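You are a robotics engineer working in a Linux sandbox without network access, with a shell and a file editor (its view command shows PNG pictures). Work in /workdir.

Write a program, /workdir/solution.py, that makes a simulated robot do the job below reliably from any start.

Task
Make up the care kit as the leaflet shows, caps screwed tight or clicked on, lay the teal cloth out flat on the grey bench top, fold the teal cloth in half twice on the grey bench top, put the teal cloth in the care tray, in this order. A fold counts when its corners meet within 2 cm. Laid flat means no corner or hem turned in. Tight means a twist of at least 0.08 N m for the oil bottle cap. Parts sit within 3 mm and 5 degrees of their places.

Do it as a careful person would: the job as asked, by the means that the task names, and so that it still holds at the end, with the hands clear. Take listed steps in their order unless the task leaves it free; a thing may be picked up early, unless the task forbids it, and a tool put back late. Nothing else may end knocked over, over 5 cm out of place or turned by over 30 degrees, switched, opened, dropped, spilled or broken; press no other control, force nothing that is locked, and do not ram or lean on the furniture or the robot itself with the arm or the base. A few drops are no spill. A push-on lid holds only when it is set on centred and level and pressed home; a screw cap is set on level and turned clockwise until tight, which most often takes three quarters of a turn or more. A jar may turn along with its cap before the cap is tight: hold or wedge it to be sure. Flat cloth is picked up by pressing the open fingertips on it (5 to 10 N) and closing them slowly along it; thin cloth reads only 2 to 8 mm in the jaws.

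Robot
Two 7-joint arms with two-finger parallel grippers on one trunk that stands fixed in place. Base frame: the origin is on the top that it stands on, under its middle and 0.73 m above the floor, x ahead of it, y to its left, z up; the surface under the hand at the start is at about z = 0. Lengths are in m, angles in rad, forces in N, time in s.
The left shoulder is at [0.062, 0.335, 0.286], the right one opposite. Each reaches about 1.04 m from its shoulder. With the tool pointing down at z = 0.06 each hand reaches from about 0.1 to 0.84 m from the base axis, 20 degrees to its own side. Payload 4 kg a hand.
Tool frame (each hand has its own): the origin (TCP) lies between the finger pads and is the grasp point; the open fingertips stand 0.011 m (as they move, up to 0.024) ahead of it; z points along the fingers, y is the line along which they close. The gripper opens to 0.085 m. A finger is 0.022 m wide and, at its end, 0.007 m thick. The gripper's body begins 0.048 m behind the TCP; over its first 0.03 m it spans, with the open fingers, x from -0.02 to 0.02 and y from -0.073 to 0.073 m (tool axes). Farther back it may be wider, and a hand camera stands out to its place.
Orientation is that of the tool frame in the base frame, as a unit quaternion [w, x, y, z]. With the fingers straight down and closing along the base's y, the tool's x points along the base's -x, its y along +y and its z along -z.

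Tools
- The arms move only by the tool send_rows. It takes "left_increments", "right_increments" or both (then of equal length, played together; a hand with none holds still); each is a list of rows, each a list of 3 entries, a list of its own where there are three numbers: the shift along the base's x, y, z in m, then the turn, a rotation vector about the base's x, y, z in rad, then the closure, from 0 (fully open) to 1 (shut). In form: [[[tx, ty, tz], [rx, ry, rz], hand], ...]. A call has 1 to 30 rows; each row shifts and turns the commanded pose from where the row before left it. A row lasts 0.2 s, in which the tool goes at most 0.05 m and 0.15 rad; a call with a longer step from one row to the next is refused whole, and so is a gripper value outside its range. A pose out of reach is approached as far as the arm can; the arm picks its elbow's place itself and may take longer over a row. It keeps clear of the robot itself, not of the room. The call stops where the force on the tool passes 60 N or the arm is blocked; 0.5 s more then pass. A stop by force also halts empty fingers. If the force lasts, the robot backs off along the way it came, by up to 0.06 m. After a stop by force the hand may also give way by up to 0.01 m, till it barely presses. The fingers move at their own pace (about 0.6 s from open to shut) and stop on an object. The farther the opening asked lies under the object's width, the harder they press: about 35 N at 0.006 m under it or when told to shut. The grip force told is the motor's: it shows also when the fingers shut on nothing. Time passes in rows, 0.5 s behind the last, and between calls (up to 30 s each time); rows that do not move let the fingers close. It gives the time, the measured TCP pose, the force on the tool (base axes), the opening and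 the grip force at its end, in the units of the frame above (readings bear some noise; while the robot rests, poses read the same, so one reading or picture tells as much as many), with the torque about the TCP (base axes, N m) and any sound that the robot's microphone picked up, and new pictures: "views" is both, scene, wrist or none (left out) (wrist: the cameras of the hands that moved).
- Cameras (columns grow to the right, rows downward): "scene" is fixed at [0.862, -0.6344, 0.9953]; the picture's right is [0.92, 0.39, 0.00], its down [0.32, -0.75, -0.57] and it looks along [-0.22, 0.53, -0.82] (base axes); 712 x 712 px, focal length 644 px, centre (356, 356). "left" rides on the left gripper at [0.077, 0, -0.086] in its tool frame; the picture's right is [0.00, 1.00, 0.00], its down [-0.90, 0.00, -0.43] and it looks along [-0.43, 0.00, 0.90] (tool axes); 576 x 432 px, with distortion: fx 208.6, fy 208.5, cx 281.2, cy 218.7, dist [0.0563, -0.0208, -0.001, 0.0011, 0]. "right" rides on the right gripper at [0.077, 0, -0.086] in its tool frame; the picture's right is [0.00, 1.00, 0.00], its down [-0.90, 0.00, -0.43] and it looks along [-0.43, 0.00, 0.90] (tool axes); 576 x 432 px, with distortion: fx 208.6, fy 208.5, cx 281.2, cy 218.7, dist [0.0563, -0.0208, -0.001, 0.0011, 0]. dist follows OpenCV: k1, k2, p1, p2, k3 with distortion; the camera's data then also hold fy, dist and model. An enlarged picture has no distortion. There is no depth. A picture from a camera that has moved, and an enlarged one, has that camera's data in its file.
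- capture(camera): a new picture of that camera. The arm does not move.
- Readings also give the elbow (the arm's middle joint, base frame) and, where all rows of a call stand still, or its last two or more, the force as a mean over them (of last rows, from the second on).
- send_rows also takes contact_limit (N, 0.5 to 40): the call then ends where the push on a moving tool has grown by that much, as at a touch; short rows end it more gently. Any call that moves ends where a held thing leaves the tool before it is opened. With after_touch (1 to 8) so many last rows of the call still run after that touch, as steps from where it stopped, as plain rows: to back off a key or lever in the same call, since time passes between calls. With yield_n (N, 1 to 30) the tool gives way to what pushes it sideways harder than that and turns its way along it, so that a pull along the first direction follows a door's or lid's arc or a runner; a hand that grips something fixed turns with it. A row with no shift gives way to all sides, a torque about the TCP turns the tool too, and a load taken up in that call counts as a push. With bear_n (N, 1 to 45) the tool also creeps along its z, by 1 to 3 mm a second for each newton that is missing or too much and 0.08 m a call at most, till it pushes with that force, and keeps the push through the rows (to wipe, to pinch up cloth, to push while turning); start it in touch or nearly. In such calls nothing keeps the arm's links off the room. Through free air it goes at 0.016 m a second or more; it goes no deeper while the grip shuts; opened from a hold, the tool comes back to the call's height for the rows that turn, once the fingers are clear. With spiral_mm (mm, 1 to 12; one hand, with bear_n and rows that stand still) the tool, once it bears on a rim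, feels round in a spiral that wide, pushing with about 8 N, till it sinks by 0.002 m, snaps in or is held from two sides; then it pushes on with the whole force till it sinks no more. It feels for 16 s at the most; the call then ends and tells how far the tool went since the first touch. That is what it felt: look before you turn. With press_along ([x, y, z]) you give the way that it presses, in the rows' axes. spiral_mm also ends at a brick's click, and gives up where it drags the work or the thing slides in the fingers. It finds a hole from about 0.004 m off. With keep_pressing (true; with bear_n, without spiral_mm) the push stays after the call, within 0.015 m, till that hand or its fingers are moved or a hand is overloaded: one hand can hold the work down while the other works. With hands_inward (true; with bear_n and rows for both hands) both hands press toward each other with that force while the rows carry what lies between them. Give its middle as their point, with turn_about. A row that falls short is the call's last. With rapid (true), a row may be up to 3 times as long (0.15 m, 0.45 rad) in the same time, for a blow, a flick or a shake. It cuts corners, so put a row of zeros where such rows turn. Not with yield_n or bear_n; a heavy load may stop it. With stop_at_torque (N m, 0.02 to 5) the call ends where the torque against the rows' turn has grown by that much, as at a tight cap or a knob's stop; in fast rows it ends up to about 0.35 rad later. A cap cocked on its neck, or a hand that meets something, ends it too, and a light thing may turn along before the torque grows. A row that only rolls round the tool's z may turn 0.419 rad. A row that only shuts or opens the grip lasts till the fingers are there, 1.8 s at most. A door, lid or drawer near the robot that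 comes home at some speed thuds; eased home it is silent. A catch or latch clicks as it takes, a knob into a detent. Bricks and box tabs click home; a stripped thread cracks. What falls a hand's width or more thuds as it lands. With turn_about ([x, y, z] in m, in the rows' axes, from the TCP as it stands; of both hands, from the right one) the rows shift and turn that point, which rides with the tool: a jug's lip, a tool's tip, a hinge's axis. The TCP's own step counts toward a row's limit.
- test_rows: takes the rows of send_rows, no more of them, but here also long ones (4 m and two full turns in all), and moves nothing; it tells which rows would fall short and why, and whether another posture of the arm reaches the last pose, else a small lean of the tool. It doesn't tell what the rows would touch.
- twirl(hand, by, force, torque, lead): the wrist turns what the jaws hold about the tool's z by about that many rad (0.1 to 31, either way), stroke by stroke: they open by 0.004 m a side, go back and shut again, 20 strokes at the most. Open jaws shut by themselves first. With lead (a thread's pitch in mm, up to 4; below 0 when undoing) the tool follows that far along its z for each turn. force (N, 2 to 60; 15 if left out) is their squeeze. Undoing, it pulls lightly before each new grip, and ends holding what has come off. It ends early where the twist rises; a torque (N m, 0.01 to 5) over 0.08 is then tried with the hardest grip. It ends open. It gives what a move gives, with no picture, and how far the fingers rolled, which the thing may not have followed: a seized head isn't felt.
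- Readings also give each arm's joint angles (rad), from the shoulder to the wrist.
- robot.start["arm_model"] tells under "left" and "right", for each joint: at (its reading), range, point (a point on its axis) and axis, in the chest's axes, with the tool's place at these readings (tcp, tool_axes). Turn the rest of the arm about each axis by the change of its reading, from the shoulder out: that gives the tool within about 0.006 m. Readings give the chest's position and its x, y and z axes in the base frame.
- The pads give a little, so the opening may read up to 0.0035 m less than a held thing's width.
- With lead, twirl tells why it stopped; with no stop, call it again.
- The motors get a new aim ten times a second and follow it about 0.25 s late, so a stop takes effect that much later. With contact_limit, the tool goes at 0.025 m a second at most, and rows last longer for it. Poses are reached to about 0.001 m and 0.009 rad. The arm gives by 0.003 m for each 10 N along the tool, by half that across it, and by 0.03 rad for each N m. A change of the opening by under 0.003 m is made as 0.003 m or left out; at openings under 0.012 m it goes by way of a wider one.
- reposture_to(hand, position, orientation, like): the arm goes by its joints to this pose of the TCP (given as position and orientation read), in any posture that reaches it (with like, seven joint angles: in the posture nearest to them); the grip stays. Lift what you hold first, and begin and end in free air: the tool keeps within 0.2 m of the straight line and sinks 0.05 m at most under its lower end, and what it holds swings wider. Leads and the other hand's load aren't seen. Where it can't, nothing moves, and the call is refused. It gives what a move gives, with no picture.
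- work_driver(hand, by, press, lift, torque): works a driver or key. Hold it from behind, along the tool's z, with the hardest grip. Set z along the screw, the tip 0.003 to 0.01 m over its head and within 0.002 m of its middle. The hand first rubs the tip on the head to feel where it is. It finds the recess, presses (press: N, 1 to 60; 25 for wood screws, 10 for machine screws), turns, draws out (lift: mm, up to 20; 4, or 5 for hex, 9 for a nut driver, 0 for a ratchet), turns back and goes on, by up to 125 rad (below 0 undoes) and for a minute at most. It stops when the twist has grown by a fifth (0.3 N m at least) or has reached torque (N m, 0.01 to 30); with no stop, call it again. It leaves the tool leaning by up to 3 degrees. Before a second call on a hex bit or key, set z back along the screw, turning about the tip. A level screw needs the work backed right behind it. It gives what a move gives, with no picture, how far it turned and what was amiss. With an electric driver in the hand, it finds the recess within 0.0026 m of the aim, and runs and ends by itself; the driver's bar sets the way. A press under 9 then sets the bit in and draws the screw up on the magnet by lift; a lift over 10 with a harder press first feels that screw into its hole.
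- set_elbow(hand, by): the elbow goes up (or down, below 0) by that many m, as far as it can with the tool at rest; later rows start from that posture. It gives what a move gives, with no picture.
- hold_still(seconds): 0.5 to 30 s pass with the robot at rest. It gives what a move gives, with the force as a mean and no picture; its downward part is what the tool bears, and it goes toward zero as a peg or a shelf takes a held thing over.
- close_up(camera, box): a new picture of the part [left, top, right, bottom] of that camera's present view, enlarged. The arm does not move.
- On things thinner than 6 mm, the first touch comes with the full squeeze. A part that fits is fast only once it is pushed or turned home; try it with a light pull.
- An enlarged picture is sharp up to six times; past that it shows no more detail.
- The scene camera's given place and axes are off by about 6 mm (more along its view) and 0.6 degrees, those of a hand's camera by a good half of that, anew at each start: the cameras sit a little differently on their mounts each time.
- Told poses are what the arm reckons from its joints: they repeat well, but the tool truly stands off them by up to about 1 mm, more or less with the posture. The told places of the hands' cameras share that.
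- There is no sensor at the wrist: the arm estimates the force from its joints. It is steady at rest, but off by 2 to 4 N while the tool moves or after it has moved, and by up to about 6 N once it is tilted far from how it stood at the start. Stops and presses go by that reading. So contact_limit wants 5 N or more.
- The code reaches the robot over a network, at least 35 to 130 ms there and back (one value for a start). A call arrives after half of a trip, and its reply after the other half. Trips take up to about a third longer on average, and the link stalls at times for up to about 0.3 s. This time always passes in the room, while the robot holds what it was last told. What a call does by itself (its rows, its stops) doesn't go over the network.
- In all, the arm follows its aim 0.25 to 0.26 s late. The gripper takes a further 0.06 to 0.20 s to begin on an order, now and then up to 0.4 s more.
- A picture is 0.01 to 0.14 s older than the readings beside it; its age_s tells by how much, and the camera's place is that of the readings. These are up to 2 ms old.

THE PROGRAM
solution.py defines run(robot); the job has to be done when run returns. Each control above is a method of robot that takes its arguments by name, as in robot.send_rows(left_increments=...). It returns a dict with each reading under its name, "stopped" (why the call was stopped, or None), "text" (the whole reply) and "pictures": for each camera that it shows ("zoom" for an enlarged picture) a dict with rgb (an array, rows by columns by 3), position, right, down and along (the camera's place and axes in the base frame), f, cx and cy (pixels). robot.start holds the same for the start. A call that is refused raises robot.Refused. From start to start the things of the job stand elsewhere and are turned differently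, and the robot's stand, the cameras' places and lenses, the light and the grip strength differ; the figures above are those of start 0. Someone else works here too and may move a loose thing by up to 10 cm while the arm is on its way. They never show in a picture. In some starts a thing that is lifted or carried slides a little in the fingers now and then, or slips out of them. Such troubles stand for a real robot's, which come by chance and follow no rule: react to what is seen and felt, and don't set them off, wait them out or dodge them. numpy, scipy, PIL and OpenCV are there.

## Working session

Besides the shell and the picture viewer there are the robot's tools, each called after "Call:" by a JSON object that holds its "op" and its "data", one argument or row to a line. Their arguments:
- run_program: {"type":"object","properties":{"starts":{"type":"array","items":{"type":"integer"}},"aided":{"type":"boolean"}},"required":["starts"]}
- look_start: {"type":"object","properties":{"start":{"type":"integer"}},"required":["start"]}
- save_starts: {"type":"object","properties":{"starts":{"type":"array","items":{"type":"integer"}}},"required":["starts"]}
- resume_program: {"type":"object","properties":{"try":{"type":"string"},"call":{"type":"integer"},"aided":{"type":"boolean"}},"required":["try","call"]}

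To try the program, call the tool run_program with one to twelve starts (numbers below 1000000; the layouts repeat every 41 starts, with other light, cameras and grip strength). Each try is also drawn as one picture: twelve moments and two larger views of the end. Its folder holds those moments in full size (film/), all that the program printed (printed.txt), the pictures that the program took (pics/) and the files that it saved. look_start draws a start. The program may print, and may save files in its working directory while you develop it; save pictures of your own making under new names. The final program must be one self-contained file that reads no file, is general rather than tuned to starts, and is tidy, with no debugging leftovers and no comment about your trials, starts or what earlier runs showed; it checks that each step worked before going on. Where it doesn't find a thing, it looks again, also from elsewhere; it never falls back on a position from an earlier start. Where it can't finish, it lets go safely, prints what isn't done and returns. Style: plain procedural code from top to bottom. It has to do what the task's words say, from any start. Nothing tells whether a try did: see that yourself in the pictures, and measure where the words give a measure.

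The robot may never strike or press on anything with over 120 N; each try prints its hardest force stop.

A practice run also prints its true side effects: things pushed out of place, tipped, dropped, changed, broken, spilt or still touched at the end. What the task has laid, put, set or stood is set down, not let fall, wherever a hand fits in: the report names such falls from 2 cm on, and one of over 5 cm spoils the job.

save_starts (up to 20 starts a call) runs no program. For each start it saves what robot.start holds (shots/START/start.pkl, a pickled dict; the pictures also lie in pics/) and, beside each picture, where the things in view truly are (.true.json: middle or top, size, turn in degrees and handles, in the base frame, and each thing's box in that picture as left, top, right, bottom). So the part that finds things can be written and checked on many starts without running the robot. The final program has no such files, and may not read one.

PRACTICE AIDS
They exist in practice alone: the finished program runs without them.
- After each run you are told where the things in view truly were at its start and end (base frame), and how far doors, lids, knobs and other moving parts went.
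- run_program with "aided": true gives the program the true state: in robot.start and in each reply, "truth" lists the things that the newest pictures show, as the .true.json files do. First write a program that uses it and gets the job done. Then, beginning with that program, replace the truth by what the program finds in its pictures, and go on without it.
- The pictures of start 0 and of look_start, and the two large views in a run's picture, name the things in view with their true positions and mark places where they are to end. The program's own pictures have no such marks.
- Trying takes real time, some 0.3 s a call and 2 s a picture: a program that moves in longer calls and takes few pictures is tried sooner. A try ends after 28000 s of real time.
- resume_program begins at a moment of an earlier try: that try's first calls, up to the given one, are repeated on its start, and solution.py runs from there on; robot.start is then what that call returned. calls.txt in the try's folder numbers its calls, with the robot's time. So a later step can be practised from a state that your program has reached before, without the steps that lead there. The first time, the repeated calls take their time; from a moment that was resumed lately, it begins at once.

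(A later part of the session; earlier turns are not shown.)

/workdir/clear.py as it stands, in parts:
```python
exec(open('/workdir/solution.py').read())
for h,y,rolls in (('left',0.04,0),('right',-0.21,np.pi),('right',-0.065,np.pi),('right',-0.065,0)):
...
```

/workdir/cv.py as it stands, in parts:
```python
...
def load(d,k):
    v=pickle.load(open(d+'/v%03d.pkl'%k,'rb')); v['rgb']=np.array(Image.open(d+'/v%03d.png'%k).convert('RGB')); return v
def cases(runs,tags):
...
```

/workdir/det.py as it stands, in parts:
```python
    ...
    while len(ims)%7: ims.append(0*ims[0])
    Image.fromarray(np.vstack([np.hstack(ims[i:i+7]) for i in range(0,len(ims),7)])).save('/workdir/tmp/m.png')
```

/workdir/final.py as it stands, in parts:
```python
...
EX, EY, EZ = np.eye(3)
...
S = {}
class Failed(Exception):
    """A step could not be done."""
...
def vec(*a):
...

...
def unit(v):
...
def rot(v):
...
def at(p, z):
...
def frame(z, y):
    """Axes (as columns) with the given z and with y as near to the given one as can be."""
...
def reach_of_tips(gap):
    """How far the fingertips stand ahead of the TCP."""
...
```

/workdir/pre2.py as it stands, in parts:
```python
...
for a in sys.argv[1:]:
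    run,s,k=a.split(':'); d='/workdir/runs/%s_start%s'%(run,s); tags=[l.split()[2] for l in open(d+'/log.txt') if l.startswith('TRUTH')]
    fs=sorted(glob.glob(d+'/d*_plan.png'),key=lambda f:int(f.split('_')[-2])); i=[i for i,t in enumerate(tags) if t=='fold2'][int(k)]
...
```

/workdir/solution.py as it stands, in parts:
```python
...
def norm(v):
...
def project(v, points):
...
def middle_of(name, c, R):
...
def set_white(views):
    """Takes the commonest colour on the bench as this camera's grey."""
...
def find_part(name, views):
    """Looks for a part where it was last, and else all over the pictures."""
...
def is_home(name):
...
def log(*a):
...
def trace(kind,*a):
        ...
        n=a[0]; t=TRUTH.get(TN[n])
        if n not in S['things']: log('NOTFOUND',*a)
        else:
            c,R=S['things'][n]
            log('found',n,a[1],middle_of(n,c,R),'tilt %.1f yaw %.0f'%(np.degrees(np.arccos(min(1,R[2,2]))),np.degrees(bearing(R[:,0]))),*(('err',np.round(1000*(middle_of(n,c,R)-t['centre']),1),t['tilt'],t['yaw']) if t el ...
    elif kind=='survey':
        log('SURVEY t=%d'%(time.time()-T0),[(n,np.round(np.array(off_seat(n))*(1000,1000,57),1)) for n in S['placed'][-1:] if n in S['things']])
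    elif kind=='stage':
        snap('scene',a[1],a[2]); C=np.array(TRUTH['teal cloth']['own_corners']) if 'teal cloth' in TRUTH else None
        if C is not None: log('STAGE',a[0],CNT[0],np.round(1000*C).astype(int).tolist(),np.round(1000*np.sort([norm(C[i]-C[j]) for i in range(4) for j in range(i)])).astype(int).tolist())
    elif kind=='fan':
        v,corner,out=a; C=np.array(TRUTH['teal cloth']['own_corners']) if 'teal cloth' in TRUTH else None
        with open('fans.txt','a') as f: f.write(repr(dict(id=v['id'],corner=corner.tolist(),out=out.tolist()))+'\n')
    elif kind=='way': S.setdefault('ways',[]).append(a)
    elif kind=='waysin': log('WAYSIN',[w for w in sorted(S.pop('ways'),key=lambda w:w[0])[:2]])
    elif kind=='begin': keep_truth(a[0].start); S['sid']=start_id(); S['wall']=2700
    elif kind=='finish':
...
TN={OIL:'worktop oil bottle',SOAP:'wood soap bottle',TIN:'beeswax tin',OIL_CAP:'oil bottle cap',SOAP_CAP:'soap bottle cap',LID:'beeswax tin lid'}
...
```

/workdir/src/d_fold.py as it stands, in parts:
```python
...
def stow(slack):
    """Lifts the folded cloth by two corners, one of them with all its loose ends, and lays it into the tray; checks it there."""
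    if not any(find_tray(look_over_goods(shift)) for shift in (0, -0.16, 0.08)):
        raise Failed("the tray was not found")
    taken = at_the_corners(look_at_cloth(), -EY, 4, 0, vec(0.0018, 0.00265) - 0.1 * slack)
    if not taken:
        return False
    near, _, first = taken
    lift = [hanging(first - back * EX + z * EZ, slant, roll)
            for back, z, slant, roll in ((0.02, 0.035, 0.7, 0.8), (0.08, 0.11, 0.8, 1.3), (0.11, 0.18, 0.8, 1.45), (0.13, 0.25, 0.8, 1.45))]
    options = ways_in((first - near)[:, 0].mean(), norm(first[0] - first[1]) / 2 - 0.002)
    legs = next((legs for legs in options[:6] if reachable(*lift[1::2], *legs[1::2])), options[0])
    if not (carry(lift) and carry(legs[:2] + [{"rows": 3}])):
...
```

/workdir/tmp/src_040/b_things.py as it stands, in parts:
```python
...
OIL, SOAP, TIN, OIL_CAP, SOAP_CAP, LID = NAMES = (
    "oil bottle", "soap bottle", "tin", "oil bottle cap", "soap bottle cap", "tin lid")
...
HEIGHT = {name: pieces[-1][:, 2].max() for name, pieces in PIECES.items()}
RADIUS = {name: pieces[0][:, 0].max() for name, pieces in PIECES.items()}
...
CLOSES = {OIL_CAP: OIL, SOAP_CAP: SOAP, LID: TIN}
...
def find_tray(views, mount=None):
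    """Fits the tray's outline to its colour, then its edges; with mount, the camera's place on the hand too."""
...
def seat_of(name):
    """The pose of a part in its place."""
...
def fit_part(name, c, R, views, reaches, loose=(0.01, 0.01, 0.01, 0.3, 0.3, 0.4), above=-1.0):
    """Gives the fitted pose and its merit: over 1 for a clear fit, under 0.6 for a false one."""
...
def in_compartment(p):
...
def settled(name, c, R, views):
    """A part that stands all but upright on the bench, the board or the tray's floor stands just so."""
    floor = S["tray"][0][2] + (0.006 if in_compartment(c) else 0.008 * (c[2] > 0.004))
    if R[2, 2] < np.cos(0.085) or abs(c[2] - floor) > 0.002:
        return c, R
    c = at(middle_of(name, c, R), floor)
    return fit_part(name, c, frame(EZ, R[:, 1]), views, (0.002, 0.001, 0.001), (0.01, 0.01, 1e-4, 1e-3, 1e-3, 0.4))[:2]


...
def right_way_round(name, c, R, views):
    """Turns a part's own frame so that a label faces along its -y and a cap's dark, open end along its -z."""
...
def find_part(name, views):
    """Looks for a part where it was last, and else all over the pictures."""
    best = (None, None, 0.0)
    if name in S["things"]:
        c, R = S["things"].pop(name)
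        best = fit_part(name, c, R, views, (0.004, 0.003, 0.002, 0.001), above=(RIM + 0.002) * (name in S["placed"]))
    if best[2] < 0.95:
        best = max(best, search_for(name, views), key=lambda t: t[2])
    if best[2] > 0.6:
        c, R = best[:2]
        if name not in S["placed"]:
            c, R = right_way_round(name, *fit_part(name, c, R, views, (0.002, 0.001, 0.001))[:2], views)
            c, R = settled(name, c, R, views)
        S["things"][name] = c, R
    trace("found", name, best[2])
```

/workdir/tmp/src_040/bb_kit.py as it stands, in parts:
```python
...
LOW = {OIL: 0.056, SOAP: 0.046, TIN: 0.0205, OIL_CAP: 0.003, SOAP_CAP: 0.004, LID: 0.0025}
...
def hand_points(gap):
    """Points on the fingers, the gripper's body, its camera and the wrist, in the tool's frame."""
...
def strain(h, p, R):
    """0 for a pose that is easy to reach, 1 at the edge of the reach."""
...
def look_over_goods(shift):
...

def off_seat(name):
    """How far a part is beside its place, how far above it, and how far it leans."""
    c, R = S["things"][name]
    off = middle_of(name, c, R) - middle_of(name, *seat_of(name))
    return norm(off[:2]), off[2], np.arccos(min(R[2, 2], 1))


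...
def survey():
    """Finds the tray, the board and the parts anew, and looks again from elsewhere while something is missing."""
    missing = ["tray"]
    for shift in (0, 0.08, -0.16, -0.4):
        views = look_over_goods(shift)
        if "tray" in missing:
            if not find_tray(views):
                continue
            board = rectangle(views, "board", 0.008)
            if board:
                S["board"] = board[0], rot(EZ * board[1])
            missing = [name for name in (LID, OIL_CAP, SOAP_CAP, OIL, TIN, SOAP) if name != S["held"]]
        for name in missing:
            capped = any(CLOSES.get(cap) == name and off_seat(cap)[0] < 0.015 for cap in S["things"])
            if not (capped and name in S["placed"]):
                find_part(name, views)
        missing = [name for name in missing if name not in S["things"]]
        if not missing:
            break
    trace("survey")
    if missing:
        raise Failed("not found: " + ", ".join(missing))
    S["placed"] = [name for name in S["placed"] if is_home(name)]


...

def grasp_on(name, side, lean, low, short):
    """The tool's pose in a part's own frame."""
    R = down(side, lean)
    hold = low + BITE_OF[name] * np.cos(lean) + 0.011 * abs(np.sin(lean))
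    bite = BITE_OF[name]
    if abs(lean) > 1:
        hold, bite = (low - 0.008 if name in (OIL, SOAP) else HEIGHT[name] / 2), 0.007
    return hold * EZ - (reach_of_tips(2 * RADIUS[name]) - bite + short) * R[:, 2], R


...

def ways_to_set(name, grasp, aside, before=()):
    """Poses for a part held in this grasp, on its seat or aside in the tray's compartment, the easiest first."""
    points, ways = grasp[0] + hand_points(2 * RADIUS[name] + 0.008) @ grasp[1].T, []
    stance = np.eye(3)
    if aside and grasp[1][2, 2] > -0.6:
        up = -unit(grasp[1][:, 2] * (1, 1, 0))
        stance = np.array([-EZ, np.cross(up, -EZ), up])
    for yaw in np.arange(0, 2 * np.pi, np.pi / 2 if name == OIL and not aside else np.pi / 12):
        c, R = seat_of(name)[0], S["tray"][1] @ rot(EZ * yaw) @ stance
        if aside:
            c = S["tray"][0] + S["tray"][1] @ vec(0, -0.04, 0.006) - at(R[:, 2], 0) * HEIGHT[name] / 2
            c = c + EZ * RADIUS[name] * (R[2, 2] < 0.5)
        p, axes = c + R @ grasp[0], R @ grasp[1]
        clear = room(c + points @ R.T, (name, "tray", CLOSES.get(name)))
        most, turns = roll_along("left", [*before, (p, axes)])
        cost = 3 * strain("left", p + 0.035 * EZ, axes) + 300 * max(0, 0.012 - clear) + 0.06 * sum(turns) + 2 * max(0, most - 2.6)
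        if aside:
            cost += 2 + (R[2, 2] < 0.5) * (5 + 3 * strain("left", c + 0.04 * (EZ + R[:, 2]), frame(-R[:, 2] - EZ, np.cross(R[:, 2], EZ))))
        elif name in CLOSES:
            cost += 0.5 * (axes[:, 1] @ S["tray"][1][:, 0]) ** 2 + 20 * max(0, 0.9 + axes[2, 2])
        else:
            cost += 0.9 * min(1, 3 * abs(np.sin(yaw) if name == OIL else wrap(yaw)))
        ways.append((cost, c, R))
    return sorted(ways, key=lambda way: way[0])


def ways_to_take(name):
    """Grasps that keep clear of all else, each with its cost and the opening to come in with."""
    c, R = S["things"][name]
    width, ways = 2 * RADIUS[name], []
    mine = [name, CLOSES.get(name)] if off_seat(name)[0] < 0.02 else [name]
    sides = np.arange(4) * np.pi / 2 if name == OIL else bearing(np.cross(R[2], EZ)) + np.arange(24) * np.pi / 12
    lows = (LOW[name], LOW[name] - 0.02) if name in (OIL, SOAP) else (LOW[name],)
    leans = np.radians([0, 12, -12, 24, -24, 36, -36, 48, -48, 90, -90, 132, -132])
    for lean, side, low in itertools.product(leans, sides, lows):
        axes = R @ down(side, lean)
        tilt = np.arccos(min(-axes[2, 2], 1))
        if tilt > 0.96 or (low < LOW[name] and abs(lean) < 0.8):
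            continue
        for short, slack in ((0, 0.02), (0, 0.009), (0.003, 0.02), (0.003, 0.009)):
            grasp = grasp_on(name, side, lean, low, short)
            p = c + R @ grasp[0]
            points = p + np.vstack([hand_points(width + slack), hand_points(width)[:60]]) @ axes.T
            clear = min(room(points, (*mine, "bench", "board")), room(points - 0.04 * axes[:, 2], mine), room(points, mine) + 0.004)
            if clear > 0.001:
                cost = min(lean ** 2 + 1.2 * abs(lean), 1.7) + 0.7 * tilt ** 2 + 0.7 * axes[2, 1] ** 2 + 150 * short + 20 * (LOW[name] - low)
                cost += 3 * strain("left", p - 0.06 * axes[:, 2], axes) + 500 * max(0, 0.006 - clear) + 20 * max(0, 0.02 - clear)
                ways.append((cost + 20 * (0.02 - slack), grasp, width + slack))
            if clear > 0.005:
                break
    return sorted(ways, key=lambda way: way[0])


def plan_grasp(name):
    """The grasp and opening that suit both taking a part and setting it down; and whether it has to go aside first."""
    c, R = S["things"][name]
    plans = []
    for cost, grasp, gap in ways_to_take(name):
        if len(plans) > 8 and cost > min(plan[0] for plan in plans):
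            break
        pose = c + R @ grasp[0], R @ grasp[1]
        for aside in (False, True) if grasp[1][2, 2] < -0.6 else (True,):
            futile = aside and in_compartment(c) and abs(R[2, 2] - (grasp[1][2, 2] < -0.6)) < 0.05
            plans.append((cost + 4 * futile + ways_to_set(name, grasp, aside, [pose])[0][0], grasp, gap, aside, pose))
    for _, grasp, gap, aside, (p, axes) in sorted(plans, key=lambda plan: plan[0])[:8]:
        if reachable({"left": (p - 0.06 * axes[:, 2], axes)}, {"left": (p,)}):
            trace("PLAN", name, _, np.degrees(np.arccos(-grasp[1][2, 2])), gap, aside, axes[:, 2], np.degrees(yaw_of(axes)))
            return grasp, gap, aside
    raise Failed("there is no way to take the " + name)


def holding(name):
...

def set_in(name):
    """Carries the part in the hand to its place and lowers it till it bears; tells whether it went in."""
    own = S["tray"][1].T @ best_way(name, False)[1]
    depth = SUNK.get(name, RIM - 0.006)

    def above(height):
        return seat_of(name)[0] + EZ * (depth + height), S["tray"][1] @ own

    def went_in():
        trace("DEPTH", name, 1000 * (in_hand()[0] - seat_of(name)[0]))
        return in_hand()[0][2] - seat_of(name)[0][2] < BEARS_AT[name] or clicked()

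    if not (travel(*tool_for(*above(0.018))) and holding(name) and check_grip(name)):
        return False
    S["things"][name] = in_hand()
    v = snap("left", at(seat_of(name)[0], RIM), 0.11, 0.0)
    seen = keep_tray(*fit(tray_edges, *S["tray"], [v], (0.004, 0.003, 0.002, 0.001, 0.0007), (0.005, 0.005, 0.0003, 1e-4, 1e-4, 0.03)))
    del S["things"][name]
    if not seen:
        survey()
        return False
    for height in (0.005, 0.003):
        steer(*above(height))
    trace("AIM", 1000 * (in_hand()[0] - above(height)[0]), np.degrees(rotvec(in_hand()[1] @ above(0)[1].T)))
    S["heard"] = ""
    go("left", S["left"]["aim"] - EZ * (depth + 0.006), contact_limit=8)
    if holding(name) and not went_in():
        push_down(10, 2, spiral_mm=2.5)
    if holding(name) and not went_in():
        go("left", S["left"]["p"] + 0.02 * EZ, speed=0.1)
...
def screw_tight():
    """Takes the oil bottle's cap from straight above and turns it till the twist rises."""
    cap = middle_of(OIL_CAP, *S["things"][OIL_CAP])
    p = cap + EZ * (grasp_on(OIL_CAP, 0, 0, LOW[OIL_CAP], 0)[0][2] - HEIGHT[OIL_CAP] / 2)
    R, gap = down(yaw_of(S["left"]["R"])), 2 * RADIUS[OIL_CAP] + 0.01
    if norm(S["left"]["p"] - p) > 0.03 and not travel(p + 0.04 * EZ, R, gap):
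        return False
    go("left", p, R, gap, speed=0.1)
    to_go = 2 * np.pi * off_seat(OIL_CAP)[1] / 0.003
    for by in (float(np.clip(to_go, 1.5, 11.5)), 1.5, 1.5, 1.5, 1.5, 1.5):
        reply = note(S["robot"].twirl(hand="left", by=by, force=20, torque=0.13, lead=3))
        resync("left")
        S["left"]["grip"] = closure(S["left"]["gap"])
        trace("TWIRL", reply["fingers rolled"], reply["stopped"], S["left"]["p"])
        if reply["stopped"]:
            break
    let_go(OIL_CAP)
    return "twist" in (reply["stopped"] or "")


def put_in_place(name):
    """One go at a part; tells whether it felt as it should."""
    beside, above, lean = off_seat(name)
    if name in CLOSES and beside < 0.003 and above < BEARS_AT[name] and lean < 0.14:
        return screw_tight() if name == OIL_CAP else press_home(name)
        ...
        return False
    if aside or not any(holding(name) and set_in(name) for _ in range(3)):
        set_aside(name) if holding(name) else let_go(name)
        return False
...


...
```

```bash
cd /workdir && cat > any.py <<'E'
import sys,pickle,numpy as np,cv2
from PIL import Image
exec(open('/workdir/solution.py').read())
size=int(sys.argv[2]); ims=[]
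for a in sys.argv[3:]:
    s,ids=a.split(':')
    for k in ids.split(','):
        d='/workdir/runs/%s_start%s'%(sys.argv[1],s)
        v=pickle.load(open(d+'/v%03d.pkl'%int(k),'rb')); im=np.array(Image.open(d+'/v%03d.png'%int(k)).convert('RGB'))
        im=np.clip(im*(120/max(np.median(im),1)),0,255).astype(np.uint8)
        t=v['truth'].get('teal cloth')
        if t:
            for i,u in enumerate(project(v,np.array(t['own_corners']))): cv2.circle(im,(int(u[0]),int(u[1])),4,(255,0,0),-1)
        f=size/max(im.shape[:2]); im=cv2.resize(im,None,fx=f,fy=f,interpolation=cv2.INTER_AREA)
        c=np.zeros((size*3//4,size,3),np.uint8); h=min(c.shape[0],im.shape[0]); o=(im.shape[0]-h)//2; c[:h,:im.shape[1]]=im[o:o+h]; cv2.putText(c,s+':'+k,(3,16),0,0.55,(255,255,0),2); ims.append(c)
n=max(1,1600//size)
while len(ims)%n and len(ims)>n: ims.append(np.zeros_like(ims[0]))
Image.fromarray(np.vstack([np.hstack(ims[i:i+n]) for i in range(0,len(ims),n)])).save('/workdir/tmp/m.png')
E
python3 any.py 040 400 127:109 137:103 139:91 141:121 144:114 152:94 152:126 152:137 131:94 145:110 139:123 141:139
```

```text
(no output)
```

View /workdir/tmp/m.png

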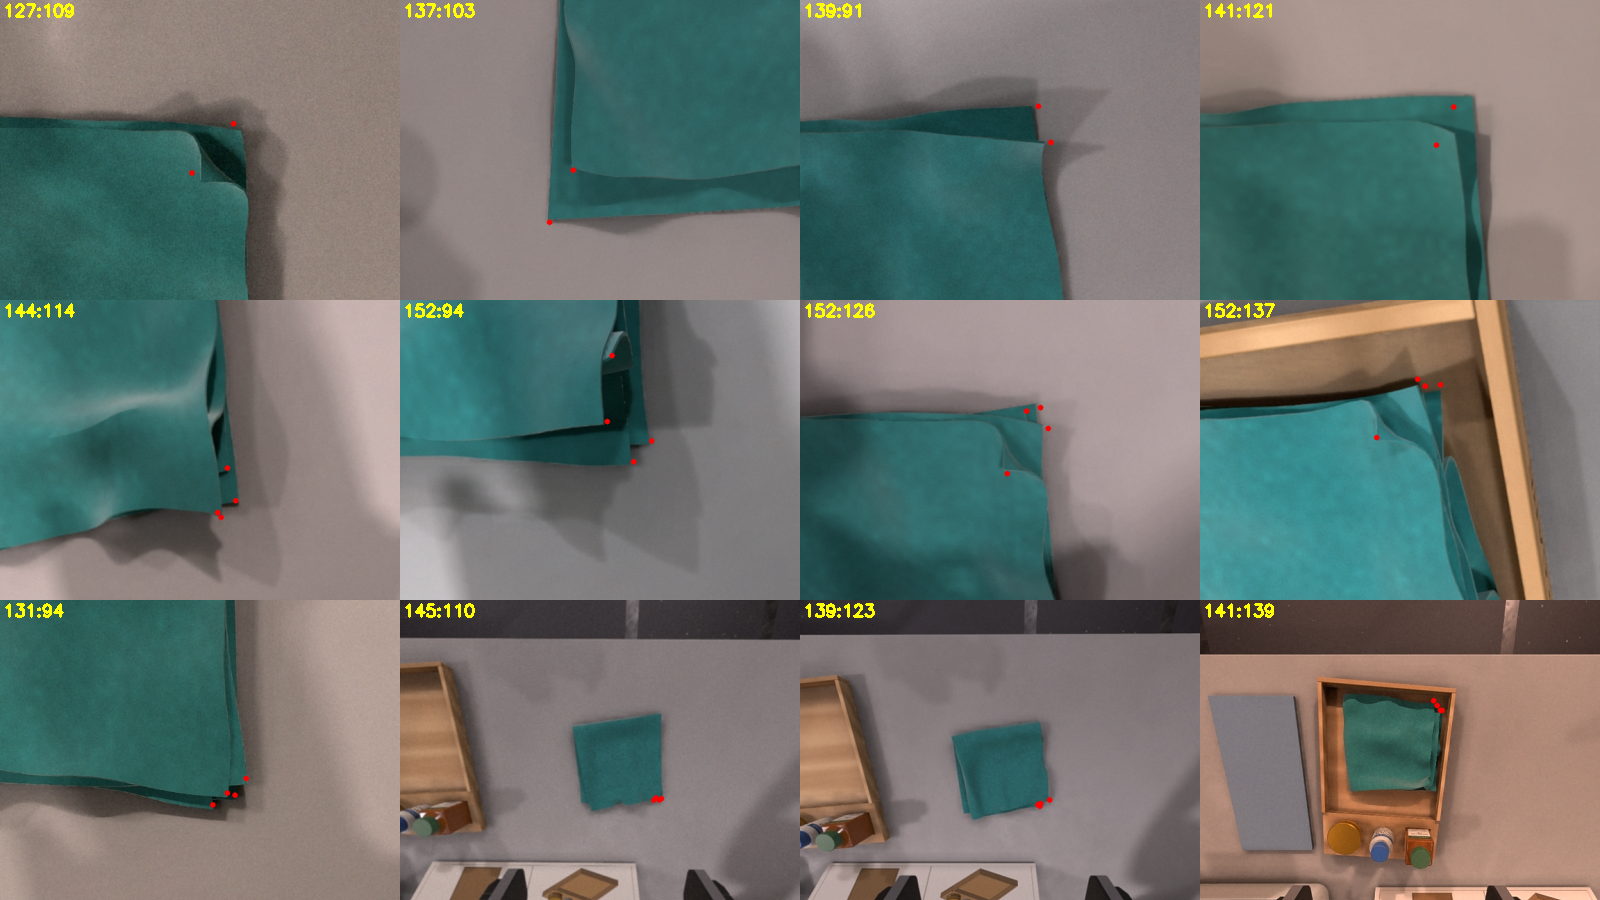

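```bash
cd /workdir && cat det3.py | head -40; python3 det3.py 2>&1 | tail -70; grep -h -E "^FOLDED|^TRUTH [-0-9]+ (fold|end)" runs/038_start*/log.txt | sed -E 's/\(\(.*//' | cut -c1-120 | grep -A1 -E "fold2|end" | grep -v "^--" | paste - - | awk '{$1="";$2=""; print}' | head -40
```

```text
import sys; sys.argv=['x','fold1']
exec(open('det.py').read().rsplit("if __name__",1)[0])
new=open('src/d_fold.py').read(); exec(new[new.index('def sharp_lines'):new.index('def lies_folded')].replace('    trace("fan", v, corner, out)\n',''))
R=[]
for c in CS:
    v,corner,out,z=args(c); Q=apparent(c); ap=1000*np.linalg.norm(Q[:,None]-Q,axis=2).max()
    R.append((c['tag'],round(1000*fanning(v,at(corner,z),out)),round(1000*corner_spread(*args(c))),round(ap),round(c['mx']),c['s']))
for t in ('fold1','fold2','end'): print(t,[r[1:] for r in sorted(R) if r[0]==t])
fold1 [(0, 0, 4, 4, '88'), (1, 1, 1, 1, '101'), (1, 1, 7, 9, '84'), (1, 10, 3, 13, '85'), (2, 2, 2, 4, '84'), (2, 2, 5, 6, '109'), (3, 2, 3, 3, '82'), (5, 5, 6, 6, '95'), (7, 6, 5, 7, '82'), (7, 7, 7, 8, '109'), (7, 7, 7, 9, '95'), (7, 7, 7, 10, '108'), (8, 8, 6, 6, '88'), (8, 8, 7, 7, '101'), (8, 8, 8, 10, '88'), (9, 9, 7, 10, '91'), (9, 9, 8, 8, '91'), (9, 9, 8, 10, '91'), (9, 9, 8, 17, '87'), (9, 9, 9, 9, '106'), (9, 9, 10, 9, '87'), (10, 9, 9, 9, '101'), (10, 10, 9, 9, '95'), (10, 11, 9, 9, '84'), (11, 10, 9, 14, '88'), (11, 10, 50, 46, '93'), (13, 13, 12, 12, '109'), (13, 13, 12, 13, '84'), (13, 13, 17, 20, '95'), (13, 14, 12, 12, '87'), (13, 15, 10, 14, '82'), (15, 15, 14, 14, '93'), (17, 17, 21, 20, '82'), (17, 17, 27, 26, '106'), (18, 18, 17, 16, '109'), (18, 18, 19, 19, '85'), (19, 19, 15, 16, '91'), (19, 19, 20, 20, '101'), (21, 21, 15, 16, '108'), (21, 21, 20, 20, '87'), (25, 25, 53, 50, '93'), (30, 30, 31, 31, '93')]
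fold2 [(1, 1, 15, 19, '95'), (4, 4, 16, 16, '91'), (6, 2, 23, 22, '87'), (7, 6, 9, 11, '84'), (9, 9, 30, 31, '101'), (10, 10, 10, 10, '88'), (10, 10, 10, 14, '82'), (11, 11, 11, 11, '82'), (11, 12, 12, 18, '95'), (12, 12, 108, 109, '93'), (13, 13, 13, 16, '108'), (13, 13, 16, 16, '84'), (15, 15, 15, 19, '91'), (16, 16, 17, 24, '106'), (18, 18, 19, 27, '87'), (20, 20, 21, 20, '109'), (22, 22, 22, 22, '101'), (22, 23, 18, 20, '85')]
end [(3, 3, 2, 10, '82'), (8, 8, 6, 9, '88'), (10, 10, 29, 30, '101'), (10, 12, 11, 18, '95'), (11, 10, 13, 14, '91'), (12, 12, 32, 33, '91'), (13, 13, 22, 22, '106'), (19, 19, 21, 21, '84'), (21, 22, 22, 22, '109'), (45, 34, 43, 45, '87')]
  ends A0.24 0.24 0.058 pairs [51.0, 86.0, 110.0, 156.0, 207.0, 244.0] TRUTH -1 fold1 A0.50 0.51 0.015 pairs [9.0, 22.0, 280.0, 286.0, 289.0, 294.0]
  fold2 A0.25 0.26 0.019 pairs [2.0, 10.0, 12.0, 19.0, 19.0, 19.0] FOLDED 0.2541 [-0.0013, 0.0002, 0.0021, 0.0042] 0.0026 0.0045
  end A0.24 0.25 0.039 pairs [4.0, 8.0, 10.0, 14.0, 14.0, 14.0] FOLDED 0.2394 [-0.0101, -0.0018, -0.0004, 0.0013] 0.0069 0.0135
  ends A0.25 0.24 0.045 pairs [17.0, 51.0, 61.0, 72.0, 82.0, 108.0] TRUTH -1 fold1 A0.50 0.51 0.014 pairs [3.0, 7.0, 286.0, 287.0, 289.0, 289.0]
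  fold2 A0.25 0.26 0.015 pairs [3.0, 3.0, 5.0, 5.0, 6.0, 7.0] FOLDED 0.2524 [-0.0005, -0.0003, 0.0016, 0.0019] 0.0023 0.002
  end A0.24 0.25 0.028 pairs [2.0, 3.0, 4.0, 4.0, 4.0, 7.0] FOLDED 0.2411 [-0.0084, -0.0029, -0.0011, 0.0019] 0.0023 0.0038
  ends A0.20 0.21 0.061 pairs [46.0, 95.0, 100.0, 166.0, 169.0, 252.0] TRUTH -1 ends A0.23 0.24 0.051 pairs [62.0, 86.0, 118.0, 147.0, 177.0, 258.0]
  ends A0.27 0.28 0.054 pairs [38.0, 81.0, 114.0, 152.0, 194.0, 233.0] TRUTH -1 fold1 A0.50 0.5 0.016 pairs [13.0, 14.0, 278.0, 286.0, 290.0, 298.0]
  fold2 A0.25 0.25 0.027 pairs [10.0, 11.0, 11.0, 14.0, 19.0, 22.0] FOLDED 0.2486 [-0.0056, -0.0001, 0.0003, 0.0029] 0.0057 0.01
  end A0.25 0.26 0.028 pairs [7.0, 13.0, 19.0, 22.0, 24.0, 26.0] FOLDED 0.254 [-0.0032, -0.0017, 0.0033, 0.01] 0.0076 0.0205
  ends A0.20 0.19 0.042 pairs [57.0, 58.0, 63.0, 93.0, 110.0, 123.0] TRUTH -1 ends A0.21 0.2 0.061 pairs [28.0, 76.0, 123.0, 124.0, 133.0, 147.0]
  ends A0.23 0.24 0.045 pairs [38.0, 89.0, 140.0, 146.0, 159.0, 179.0] TRUTH -1 ends A0.26 0.26 0.044 pairs [49.0, 58.0, 140.0, 157.0, 188.0, 204.0]
  ends A0.22 0.23 0.052 pairs [51.0, 102.0, 124.0, 170.0, 198.0, 256.0] TRUTH -1 ends A0.22 0.23 0.038 pairs [64.0, 114.0, 115.0, 177.0, 221.0, 286.0]
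  fold1 A0.50 0.5 0.012 pairs [5.0, 15.0, 283.0, 288.0, 293.0, 298.0] TRUTH -1 fold2 A0.26 0.26 0.019 pairs [3.0, 5.0, 6.0, 7.0, 8.0, 9.0]
  [-0.002, 0.0007, 0.0021, 0.0067] 0.0031 0.002 TRUTH -1 end A0.23 0.24 0.027 pairs [4.0, 5.0, 7.0, 8.0, 9.0, 13.0]
  [-0.0136, -0.0043, -0.0033, 0.004] 0.0129 0.0115 TRUTH -1 ends A0.28 0.28 0.05 pairs [54.0, 114.0, 115.0, 120.0, 128.0, 166.0]
  ends A0.45 0.45 0.034 pairs [75.0, 96.0, 174.0, 179.0, 244.0, 267.0] TRUTH -1 fold1 A0.50 0.52 0.015 pairs [10.0, 17.0, 279.0, 286.0, 288.0, 295.0]
  ends A0.30 0.31 0.051 pairs [51.0, 159.0, 181.0, 183.0, 193.0, 333.0] TRUTH -1 fold1 A0.50 0.51 0.017 pairs [14.0, 17.0, 279.0, 283.0, 287.0, 289.0]
  fold2 A0.25 0.26 0.019 pairs [6.0, 7.0, 9.0, 12.0, 12.0, 14.0] FOLDED 0.2536 [-0.003, -0.0013, 0.0027, 0.0061] 0.0029 0.0015
  end A0.23 0.24 0.037 pairs [3.0, 6.0, 8.0, 15.0, 17.0, 18.0] FOLDED 0.233 [-0.0163, -0.0043, -0.0014, 0.0036] 0.0047 0.015
  ends A0.22 0.23 0.042 pairs [16.0, 38.0, 44.0, 138.0, 150.0, 174.0] TRUTH -1 ends A0.20 0.21 0.066 pairs [57.0, 100.0, 106.0, 142.0, 186.0, 242.0]
  ends A0.21 0.23 0.041 pairs [17.0, 106.0, 122.0, 185.0, 224.0, 233.0] TRUTH -1 fold1 A0.50 0.5 0.015 pairs [6.0, 13.0, 287.0, 288.0, 290.0, 291.0]
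  fold2 A0.25 0.26 0.022 pairs [4.0, 6.0, 6.0, 15.0, 15.0, 19.0] FOLDED 0.2546 [-0.0024, -0.0009, 0.0023, 0.0043] 0.0058 0.0055
  end A0.24 0.25 0.03 pairs [5.0, 5.0, 8.0, 16.0, 19.0, 23.0] FOLDED 0.2386 [-0.0085, -0.0048, -0.0003, 0.0022] 0.0057 0.0085
  ends A0.21 0.22 0.053 pairs [47.0, 97.0, 112.0, 121.0, 137.0, 230.0] TRUTH -1 fold1 A0.49 0.5 0.015 pairs [8.0, 17.0, 276.0, 282.0, 290.0, 296.0]
  fold2 A0.25 0.27 0.015 pairs [5.0, 14.0, 15.0, 17.0, 22.0, 22.0] FOLDED 0.2537 [0.0002, 0.0007, 0.0014, 0.0023] 0.0034 0.0078
  end A0.24 0.24 0.043 pairs [12.0, 13.0, 15.0, 15.0, 16.0, 24.0] FOLDED 0.239 [-0.0069, -0.0055, -0.0043, 0.0059] 0.0042 0.015
  ends A0.20 0.2 0.045 pairs [28.0, 38.0, 44.0, 50.0, 72.0, 85.0] TRUTH -1 ends A0.20 0.21 0.051 pairs [40.0, 54.0, 91.0, 129.0, 143.0, 179.0]
  ends A0.27 0.26 0.048 pairs [44.0, 76.0, 92.0, 135.0, 155.0, 198.0] TRUTH -1 ends A0.27 0.27 0.046 pairs [74.0, 76.0, 118.0, 149.0, 170.0, 243.0]
  fold1 A0.49 0.5 0.015 pairs [3.0, 6.0, 285.0, 288.0, 291.0, 294.0] TRUTH -1 fold2 A0.26 0.26 0.017 pairs [3.0, 6.0, 16.0, 16.0, 20.0, 21.0]
  [0.0008, 0.0031, 0.0039, 0.005] 0.0091 -0.0018 TRUTH -1 end A0.25 0.26 0.024 pairs [2.0, 3.0, 13.0, 13.0, 14.0, 15.0]
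  [-0.0032, -0.003, -0.0012, 0.0047] 0.0046 0.0 TRUTH -1 ends A0.21 0.22 0.054 pairs [57.0, 102.0, 102.0, 144.0, 163.0, 242.0]
  ends A0.22 0.23 0.048 pairs [77.0, 93.0, 100.0, 163.0, 175.0, 250.0] TRUTH -1 fold1 A0.50 0.5 0.015 pairs [6.0, 12.0, 287.0, 291.0, 291.0, 295.0]
  fold2 A0.25 0.26 0.019 pairs [2.0, 3.0, 10.0, 10.0, 11.0, 11.0] FOLDED 0.2541 [-0.0022, -0.0009, 0.0026, 0.0047] 0.0036 0.0063
  ends A0.26 0.26 0.019 pairs [2.0, 3.0, 10.0, 10.0, 11.0, 11.0] TRUTH -1 fold1 A0.50 0.51 0.013 pairs [10.0, 14.0, 282.0, 292.0, 293.0, 303.0]
  fold2 A0.26 0.27 0.023 pairs [1.0, 6.0, 7.0, 10.0, 12.0, 12.0] FOLDED 0.2603 [-0.0012, 0.0012, 0.0037, 0.0087] 0.0062 0.008
  ends A0.30 0.3 0.029 pairs [5.0, 14.0, 18.0, 71.0, 80.0, 85.0] TRUTH -1 ends A0.18 0.19 0.028 pairs [7.0, 18.0, 22.0, 74.0, 91.0, 96.0]
  ends A0.20 0.19 0.057 pairs [23.0, 27.0, 47.0, 81.0, 91.0, 109.0] TRUTH -1 ends A0.23 0.22 0.055 pairs [33.0, 106.0, 109.0, 152.0, 187.0, 209.0]
  ends A0.26 0.27 0.048 pairs [92.0, 132.0, 165.0, 183.0, 208.0, 278.0] TRUTH -1 fold1 A0.50 0.51 0.015 pairs [8.0, 11.0, 287.0, 291.0, 293.0, 297.0]
  fold2 A0.26 0.26 0.027 pairs [4.0, 5.0, 7.0, 10.0, 13.0, 13.0] FOLDED 0.2554 [-0.0014, -0.0012, 0.002, 0.0082] 0.0043 0.0095
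```

```bash
cd /workdir && python3 - <<'E'
import pickle,glob,json
v=pickle.load(open(sorted(glob.glob('runs/040_start151/v*.pkl'))[-2],'rb'))
for k,t in v['truth'].items(): print(k,{a:b for a,b in t.items() if a in('centre','size','yaw','tilt','top')})
E
ls runs/040_start151/v*.png | tail -6; python3 any.py 040 520 151:39,40,41,42,43; cat mockk.py | head -80
```

```text
care tray {'centre': [0.551, 0.318, 0.015], 'size': [0.198, 0.27, 0.03], 'yaw': 88.0, 'tilt': 0}
beeswax tin {'centre': [0.457, 0.379, 0.026], 'size': [0.054, 0.054, 0.04], 'yaw': 91.0, 'tilt': 0}
wood soap bottle {'centre': [0.454, 0.317, 0.052], 'size': [0.036, 0.036, 0.092], 'yaw': 87.0, 'tilt': 0}
worktop oil bottle {'centre': [0.452, 0.257, 0.059], 'size': [0.042, 0.042, 0.105], 'yaw': 88.0, 'tilt': 0}
oil bottle cap {'centre': [0.382, 0.529, 0.009], 'size': [0.029, 0.029, 0.017], 'yaw': -140.0, 'tilt': 180}
soap bottle cap {'centre': [0.508, 0.67, 0.01], 'size': [0.026, 0.026, 0.019], 'yaw': 21.0, 'tilt': 0}
beeswax tin lid {'centre': [0.581, 0.669, 0.007], 'size': [0.055, 0.055, 0.013], 'yaw': -134.0, 'tilt': 0}
teal cloth {'centre': [0.466, 0.057, 0.017]}
grey bench top {'top': [0.34, 0.162, 0.0], 'size': [1.185, 0.78], 'yaw': 90.0}
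care tray top {'top': [0.586, 0.317, 0.006], 'size': [0.186, 0.188], 'yaw': 88.0}
care goods board {'centre': [0.56, 0.537, 0.004], 'size': [0.13, 0.25, 0.008], 'yaw': 86.0, 'tilt': 0}
worktop care leaflet {'centre': [0.26, 0.162, 0.133], 'size': [0.42, 0.193, 0.265], 'yaw': 90.0, 'tilt': 0}
beige shorts {'centre': [0.217, 0.605, 0.037]}
laser bracket {'centre': [0.76, 0.773, 0.311]}
clothes tub {'centre': [0.205, 0.611, 0.03], 'size': [0.32, 0.29, 0.06], 'yaw': 180.0, 'tilt': 0}
blue quick clamp release tab {'centre': [0.507, 0.991, 0.163]}
blue quick clamp {'centre': [0.495, 0.984, 0.163], 'size': [0.08, 0.28, 0.026], 'yaw': 90.0, 'tilt': 0}
laser pole crank {'centre': [0.823, 0.83, 0.2]}
runs/040_start151/v037.png
runs/040_start151/v038.png
runs/040_start151/v039.png
runs/040_start151/v040.png
runs/040_start151/v041.png
runs/040_start151/v042.png
import sys,os,time
from mock import *
s=int(sys.argv[1]); pics=[os.path.abspath(f'runs/014_start{s}/v{k:03d}.pkl') for k in range(1,5)]
os.makedirs('tmp/mock',exist_ok=True); os.system('rm -f tmp/mock/*'); os.chdir('tmp/mock')
G={}; exec(compile(open('/workdir/solution.py').read(),'solution.py','exec'),G); S=G['S']
class M(Mock):
    def twirl(s,**k): return dict(s.r,text='chest axes'+' '*70)
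    def reposture_to(s,hand,position,orientation,like): s.r[hand+'_position']=position; s.r[hand+'_orientation']=orientation; s.r[hand+'_joint angles']=like; return dict(s.r)
    def hold_still(s,seconds): return dict(s.r)
def keep(f):
    def g(*a):
        old=dict(S['things']),S['tray'],S.get('grip'); G[f+'_'](*a); S['things'],S['tray'],S['grip']=old; return True
    G[f+'_']=G[f]; G[f]=g
for f in ('follow','follow_tray','check_grip'): keep(f)
G['holding']=lambda n: True
t=time.time(); G['run'](M(s,pics)); print(time.time()-t)Traceback (most recent call last):
  File "/workdir/any.py", line 9, in <module>
    v=pickle.load(open(d+'/v%03d.pkl'%int(k),'rb')); im=np.array(Image.open(d+'/v%03d.png'%int(k)).convert('RGB'))
                  ~~~~^^^^^^^^^^^^^^^^^^^^^^^^^^^^
FileNotFoundError: [Errno 2] No such file or directory: '/workdir/runs/040_start151/v043.pkl'
```

```bash
cd /workdir && python3 - <<'E'
def sub(f,a,b):
    s=open(f).read(); assert s.count(a)==1,(f,a,s.count(a)); open(f,'w').write(s.replace(a,b))
T='src/b_things.py'; K='src/bb_kit.py'; C='src/c_cloth.py'; D='src/d_fold.py'
sub(T,'''    """A part that stands all but upright on the bench, the board or the tray's floor stands just so."""
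    floor = S["tray"][0][2] + (0.006 if in_compartment(c) else 0.008 * (c[2] > 0.004))
    if R[2, 2] < np.cos(0.085) or abs(c[2] - floor) > 0.002:
        return c, R
''','''    """A part that stands all but upright on the bench, the board or the tray's floor stands just so."""
    in_tray = (abs((c - S["tray"][0]) @ S["tray"][1]) < (0.099, 0.135, 1)).all()
    floor = S["tray"][0][2] + (0.006 if in_tray else 0.008 * (c[2] > 0.004))
    if R[2, 2] < np.cos(0.125 if name == TIN else 0.085) or abs(c[2] - floor) > 0.002 + 0.001 * in_tray:
        return c, R
''')
sub(T,'''            c, R = right_way_round(name, *fit_part(name, c, R, views, (0.002, 0.001, 0.001))[:2], views)
            c, R = settled(name, c, R, views)
        S["things"][name] = c, R
''','''            c, R = right_way_round(name, *fit_part(name, c, R, views, (0.002, 0.001, 0.001))[:2], views)
        S["things"][name] = settled(name, c, R, views) if name == TIN or name not in S["placed"] else (c, R)
''')
sub(K,'''def ways_to_set(name, grasp, aside, before=()):
    """Poses for a part held in this grasp, on its seat or aside in the tray's compartment, the easiest first."""
    points, ways = grasp[0] + hand_points(2 * RADIUS[name] + 0.008) @ grasp[1].T, []
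    stance = np.eye(3)
    if aside and grasp[1][2, 2] > -0.6:
        up = -unit(grasp[1][:, 2] * (1, 1, 0))
        stance = np.array([-EZ, np.cross(up, -EZ), up])
    for yaw in np.arange(0, 2 * np.pi, np.pi / 2 if name == OIL and not aside else np.pi / 12):
        c, R = seat_of(name)[0], S["tray"][1] @ rot(EZ * yaw) @ stance
        if aside:
            c = S["tray"][0] + S["tray"][1] @ vec(0, -0.04, 0.006) - at(R[:, 2], 0) * HEIGHT[name] / 2
            c = c + EZ * RADIUS[name] * (R[2, 2] < 0.5)
''','''def stance_for(grasp):
    """How a part in this grasp can be set aside: upright, upside down or on its side."""
    way = grasp[1][:, 2]
    if not -0.6 < way[2] < 0.8:
        return rot(EX * np.pi * (way[2] > 0))
    up = -unit(at(way, 0))
    return np.array([-EZ, np.cross(up, -EZ), up])


def ways_to_set(name, grasp, aside, before=()):
    """Poses for a part held in this grasp, on its seat or aside in the tray's compartment, the easiest first."""
    points, ways = grasp[0] + hand_points(2 * RADIUS[name] + 0.008) @ grasp[1].T, []
    stance = stance_for(grasp) if aside else np.eye(3)
    lying, upended = abs(stance[2, 2]) < 0.5, stance[2, 2] < -0.5
    for yaw in np.arange(0, 2 * np.pi, np.pi / 2 if name == OIL and not aside else np.pi / 12):
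        c, R = seat_of(name)[0], S["tray"][1] @ rot(EZ * yaw) @ stance
        if aside:
            floor = S["tray"][0] + S["tray"][1] @ vec(0, -0.04, 0.006)
            c = floor + EZ * (RADIUS[name] if lying else HEIGHT[name] / 2) - R[:, 2] * HEIGHT[name] / 2
''')
sub(K,'''        if aside:
            cost += 2 + (R[2, 2] < 0.5) * (5 + 3 * strain("left", c + 0.04 * (EZ + R[:, 2]), frame(-R[:, 2] - EZ, np.cross(R[:, 2], EZ))))
        elif name in CLOSES:
''','''        if lying:
            cost += 7 + 3 * strain("left", c + 0.04 * (EZ + R[:, 2]), frame(-R[:, 2] - EZ, np.cross(R[:, 2], EZ)))
        elif aside:
            cost += 2 + 10 * upended
        elif name in CLOSES:
''')
sub(K,'''    leans = np.radians([0, 12, -12, 24, -24, 36, -36, 48, -48, 90, -90, 132, -132])
''','''    leans = np.radians([*range(-48, 49, 12), 90, -90, 132, -132, *range(156, 205, 12)])
''')
sub(K,'''        for short, slack in ((0, 0.02), (0, 0.009), (0.003, 0.02), (0.003, 0.009)):
            grasp = grasp_on(name, side, lean, low, short)
''','''        for short, slack, off in (*itertools.product((0, 0.003), (0.02, 0.009), [0]), (0.003, 0.009, 0.006), (0.003, 0.009, -0.006)):
            grasp = grasp_on(name, side, lean, low, short, off)
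''')
sub(K,'''                cost = min(lean ** 2 + 1.2 * abs(lean), 1.7) + 0.7 * tilt ** 2 + 0.7 * axes[2, 1] ** 2 + 150 * short + 20 * (LOW[name] - low)
                cost += 3 * strain("left", p - 0.06 * axes[:, 2], axes) + 500 * max(0, 0.006 - clear) + 20 * max(0, 0.02 - clear)
                ways.append((cost + 20 * (0.02 - slack), grasp, width + slack))
''','''                cost = min(lean ** 2 + 1.2 * abs(lean), 1.7) + 0.7 * tilt ** 2 + 0.7 * axes[2, 1] ** 2 + 150 * short + 400 * abs(off)
                cost += 3 * strain("left", p - 0.06 * axes[:, 2], axes) + 500 * max(0, 0.006 - clear) + 20 * max(0, 0.02 - clear)
                ways.append((cost + 20 * (LOW[name] - low + 0.02 - slack), grasp, width + slack))
''')
sub(K,'''def grasp_on(name, side, lean, low, short):
    """The tool's pose in a part's own frame."""
''','''def grasp_on(name, side, lean, low, short=0.0, off=0.0):
    """The tool's pose in a part's own frame; short and off shift it back and sideways."""
''')
sub(K,'''    return hold * EZ - (reach_of_tips(2 * RADIUS[name]) - bite + short) * R[:, 2], R
''','''    return hold * EZ + R @ vec(off, 0, bite - short - reach_of_tips(2 * RADIUS[name])), R
''')
sub(K,'grasp_on(OIL_CAP, 0, 0, LOW[OIL_CAP], 0)','grasp_on(OIL_CAP, 0, 0, LOW[OIL_CAP])')
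sub(K,'''abs(R[2, 2] - (grasp[1][2, 2] < -0.6)) < 0.05''','''abs(R[2, 2] - stance_for(grasp)[2, 2]) < 0.05''')
sub(K,'''def set_in(name):
    """Carries the part in the hand to its place and lowers it till it bears; tells whether it went in."""
''','''def set_in(name, first_go):
    """Carries the part in the hand to its place and lowers it till it bears; tells whether it went in."""
''')
sub(K,'''    if not seen:
        survey()
        return False
''','''    if first_go and not seen:
        look_for_tray()
        return False
''')
sub(K,'''not any(holding(name) and set_in(name) for _ in range(3))''','''not any(holding(name) and set_in(name, k == 0) for k in range(3))''')
sub(K,'''def off_seat(name):''','''def look_for_tray():
    if not any(find_tray(look_over_goods(shift)) for shift in (0, -0.16, 0.08)):
        raise Failed("the tray was not found")


def off_seat(name):''')
sub(K,'''            missing = [name for name in (LID, OIL_CAP, SOAP_CAP, OIL, TIN, SOAP) if name != S["held"]]
''','''            missing = [LID, OIL_CAP, SOAP_CAP, OIL, TIN, SOAP]
''')
sub(D,'''    if not any(find_tray(look_over_goods(shift)) for shift in (0, -0.16, 0.08)):
        raise Failed("the tray was not found")
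''','''    look_for_tray()
''')
E
grep -n "survey()" src/*.py; ./build.sh; cat mock.py | head -70
```

```text
src/bb_kit.py:132:def survey():
src/bb_kit.py:470:        survey()
src/e_run.py:15:        survey()
2216 solution.py
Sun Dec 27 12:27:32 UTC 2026
import sys,os,pickle,glob,numpy as np,runpy
from scipy.spatial.transform import Rotation as Ro
from tools import *
class Mock:
    class Refused(Exception): pass
    def __init__(s,n,pics):
        s.start=start(n); s.r={k:v for k,v in s.start.items() if k not in('pictures','arm_model')}; s.pics=pics; s.k=0; s.r['text']='chest axes\n'
    def send_rows(s,left_increments=None,right_increments=None,**o):
        for h,rows in (('left',left_increments),('right',right_increments)):
            if not rows: continue
            assert len(rows)<=30
            p=np.array(s.r[h+'_position']); w,x,y,z=s.r[h+'_orientation']; R=Ro.from_quat([x,y,z,w])
            for t,r,g in rows:
                assert np.linalg.norm(t)<=0.0501*(3 if o.get('rapid') else 1) and np.linalg.norm(r)<=0.1501*3,(t,r)
                p=p+t; R=Ro.from_rotvec(r)*R
            x,y,z,w=R.as_quat(); s.r[h+'_position']=p.tolist(); s.r[h+'_orientation']=[w,x,y,z]; s.r[h+'_finger_gap']=max(0.0029,0.085*(1-g)); s.r[h+'_grip_force']=10.0 if g>0.96 else 0.0
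        s.r['clock']+=1; s.r['stopped']=None
        return dict(s.r)
    def capture(s,camera): return dict(s.r)
    def test_rows(s,**o): return {'text':'every row is in reach','stopped':None}
    def close_up(s,camera,box):
        f=s.pics[s.k%len(s.pics)]; s.k+=camera!='scene'; v=pickle.load(open(f,'rb'))
        pic=dict(rgb=rd(f[:-3]+'png'),position=v['told_p'],right=v['told_R'][:,0],down=v['told_R'][:,1],along=v['told_R'][:,2],f=v['f'],cx=v['cx'],cy=v['cy'])
        return dict(s.r,pictures={'zoom':pic})
if __name__=='__main__':
    pics=[os.path.abspath(f) for f in sys.argv[1:]]
    os.makedirs('tmp/mock',exist_ok=True); os.system('rm -f tmp/mock/*'); os.chdir('tmp/mock')
    runpy.run_path('/workdir/solution.py')['run'](Mock(9,pics))
```

```bash
cd /workdir && cat > tinchk.py <<'E'
import sys,re,pickle,glob,os,numpy as np
from PIL import Image
os.makedirs('/workdir/tmp/mock',exist_ok=True); os.chdir('/workdir/tmp/mock')
exec(open('/workdir/solution.py').read())
def load(d,k):
    v=pickle.load(open(d+'/v%03d.pkl'%k,'rb')); v['rgb']=np.array(Image.open(d+'/v%03d.png'%k).convert('RGB')); return v
trace=lambda *a:None
for d in sorted(glob.glob('/workdir/runs/%s_start*'%sys.argv[1])):
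    L=open(d+'/log.txt').read().split('\n'); snaps=[]; out=[]; n=0
    for l in L:
        if l.startswith('  snap'): snaps.append(int(l.split()[1]))
        if re.match(r'found tin \d',l):
            vs=[load(d,k) for k in snaps[-4:]]; t=vs[-1]['truth']['beeswax tin']
            if abs(t['centre'][2]-.026)>.001 or t['centre'][0]>.53: continue
            n+=1
            if n not in (1,3,5,9,12): continue
            S.update(left={},things={},placed=[],held=None); set_white(vs)
            if not find_tray(vs): continue
            S['placed']=[TIN]+[b for b in (OIL,SOAP) if norm(vec(*vs[-1]['truth'][TN[b]]['centre'])-middle_of(b,*seat_of(b)))<.006]
            S['things']={b:seat_of(b) for b in S['placed']}
            find_part(TIN,vs); out.append((np.round(np.array(off_seat(TIN))*(1000,1000,57),1).tolist(),bool(is_home(TIN))))
    print(d[-12:],out,flush=True)
E
(python3 tinchk.py 040 > tmp/t40.txt 2>&1 &) ; python3 tinchk.py 038; sleep 5; cat tmp/t40.txt
```

```text
/038_start41 [([0.5, -0.0, 0.0], True), ([0.5, -0.0, 0.0], True), ([0.5, -0.0, 0.0], True)]
/038_start43 [([0.6, -0.0, 0.0], True), ([0.8, -0.0, 0.0], True)]
/038_start47 [([1.0, 0.0, 0.0], True), ([1.1, 0.0, 0.0], True), ([1.1, 0.0, 0.0], True)]
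/038_start48 [([1.2, 0.0, 0.0], True), ([1.4, 0.0, 0.0], True), ([1.2, 0.0, 0.0], True)]
/038_start49 []
/038_start50 [([0.7, -0.0, 0.0], True), ([0.6, -0.0, 0.0], True), ([0.7, -0.0, 0.0], True)]
/038_start52 [([0.6, 0.0, 0.0], True), ([0.8, 0.0, 0.0], True), ([0.7, -0.0, 0.0], True)]
/038_start54 []
/038_start60 [([1.0, -0.0, 0.0], True), ([1.2, -0.0, 0.0], True), ([1.2, -0.0, 0.0], True)]
/038_start65 [([0.3, -0.0, 0.0], True), ([0.5, -0.0, 0.0], True), ([0.7, -0.0, 0.0], True)]
/038_start67 [([0.7, 0.0, 0.0], True), ([0.7, 0.0, 0.0], True), ([1.0, 0.0, 0.0], True)]
/038_start68 [([0.8, -0.0, 0.0], True), ([0.9, -0.0, 0.0], True), ([1.0, -0.0, 0.0], True)]
040_start123 [([0.3, -0.0, 0.0], True), ([0.4, 0.0, 0.0], True), ([0.1, 0.0, 0.0], True)]
040_start124 []
040_start127 [([0.4, -0.0, 0.0], True), ([0.5, -0.0, 0.0], True), ([1.1, -0.0, 0.0], True)]
040_start131 []
040_start137 [([0.4, -0.0, 0.0], True), ([0.4, -0.0, 0.0], True), ([0.4, -0.0, 0.0], True)]
040_start139 [([1.0, 0.0, 0.0], True), ([0.9, -0.0, 0.0], True), ([1.1, 0.0, 0.0], True)]
040_start141 [([0.9, -0.0, 0.0], True), ([0.8, -0.0, 0.0], True), ([0.8, -0.0, 0.0], True), ([1.4, -0.0, 0.0], True)]
040_start144 [([0.7, -0.0, 0.0], True), ([0.4, -0.0, 0.0], True), ([0.1, 0.0, 0.0], True)]
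040_start145 [([0.2, -0.0, 0.0], True), ([1.0, 0.0, 0.0], True), ([1.0, 0.0, 0.0], True)]
040_start148 [([1.1, 0.0, 0.0], True), ([1.0, 0.0, 0.0], True), ([0.5, 0.0, 0.0], True), ([1.4, -0.0, 0.0], True), ([1.6, -0.0, 0.0], True)]
040_start151 [([0.7, -0.0, 0.0], True), ([0.8, 0.0, 0.0], True)]
040_start152 []
```

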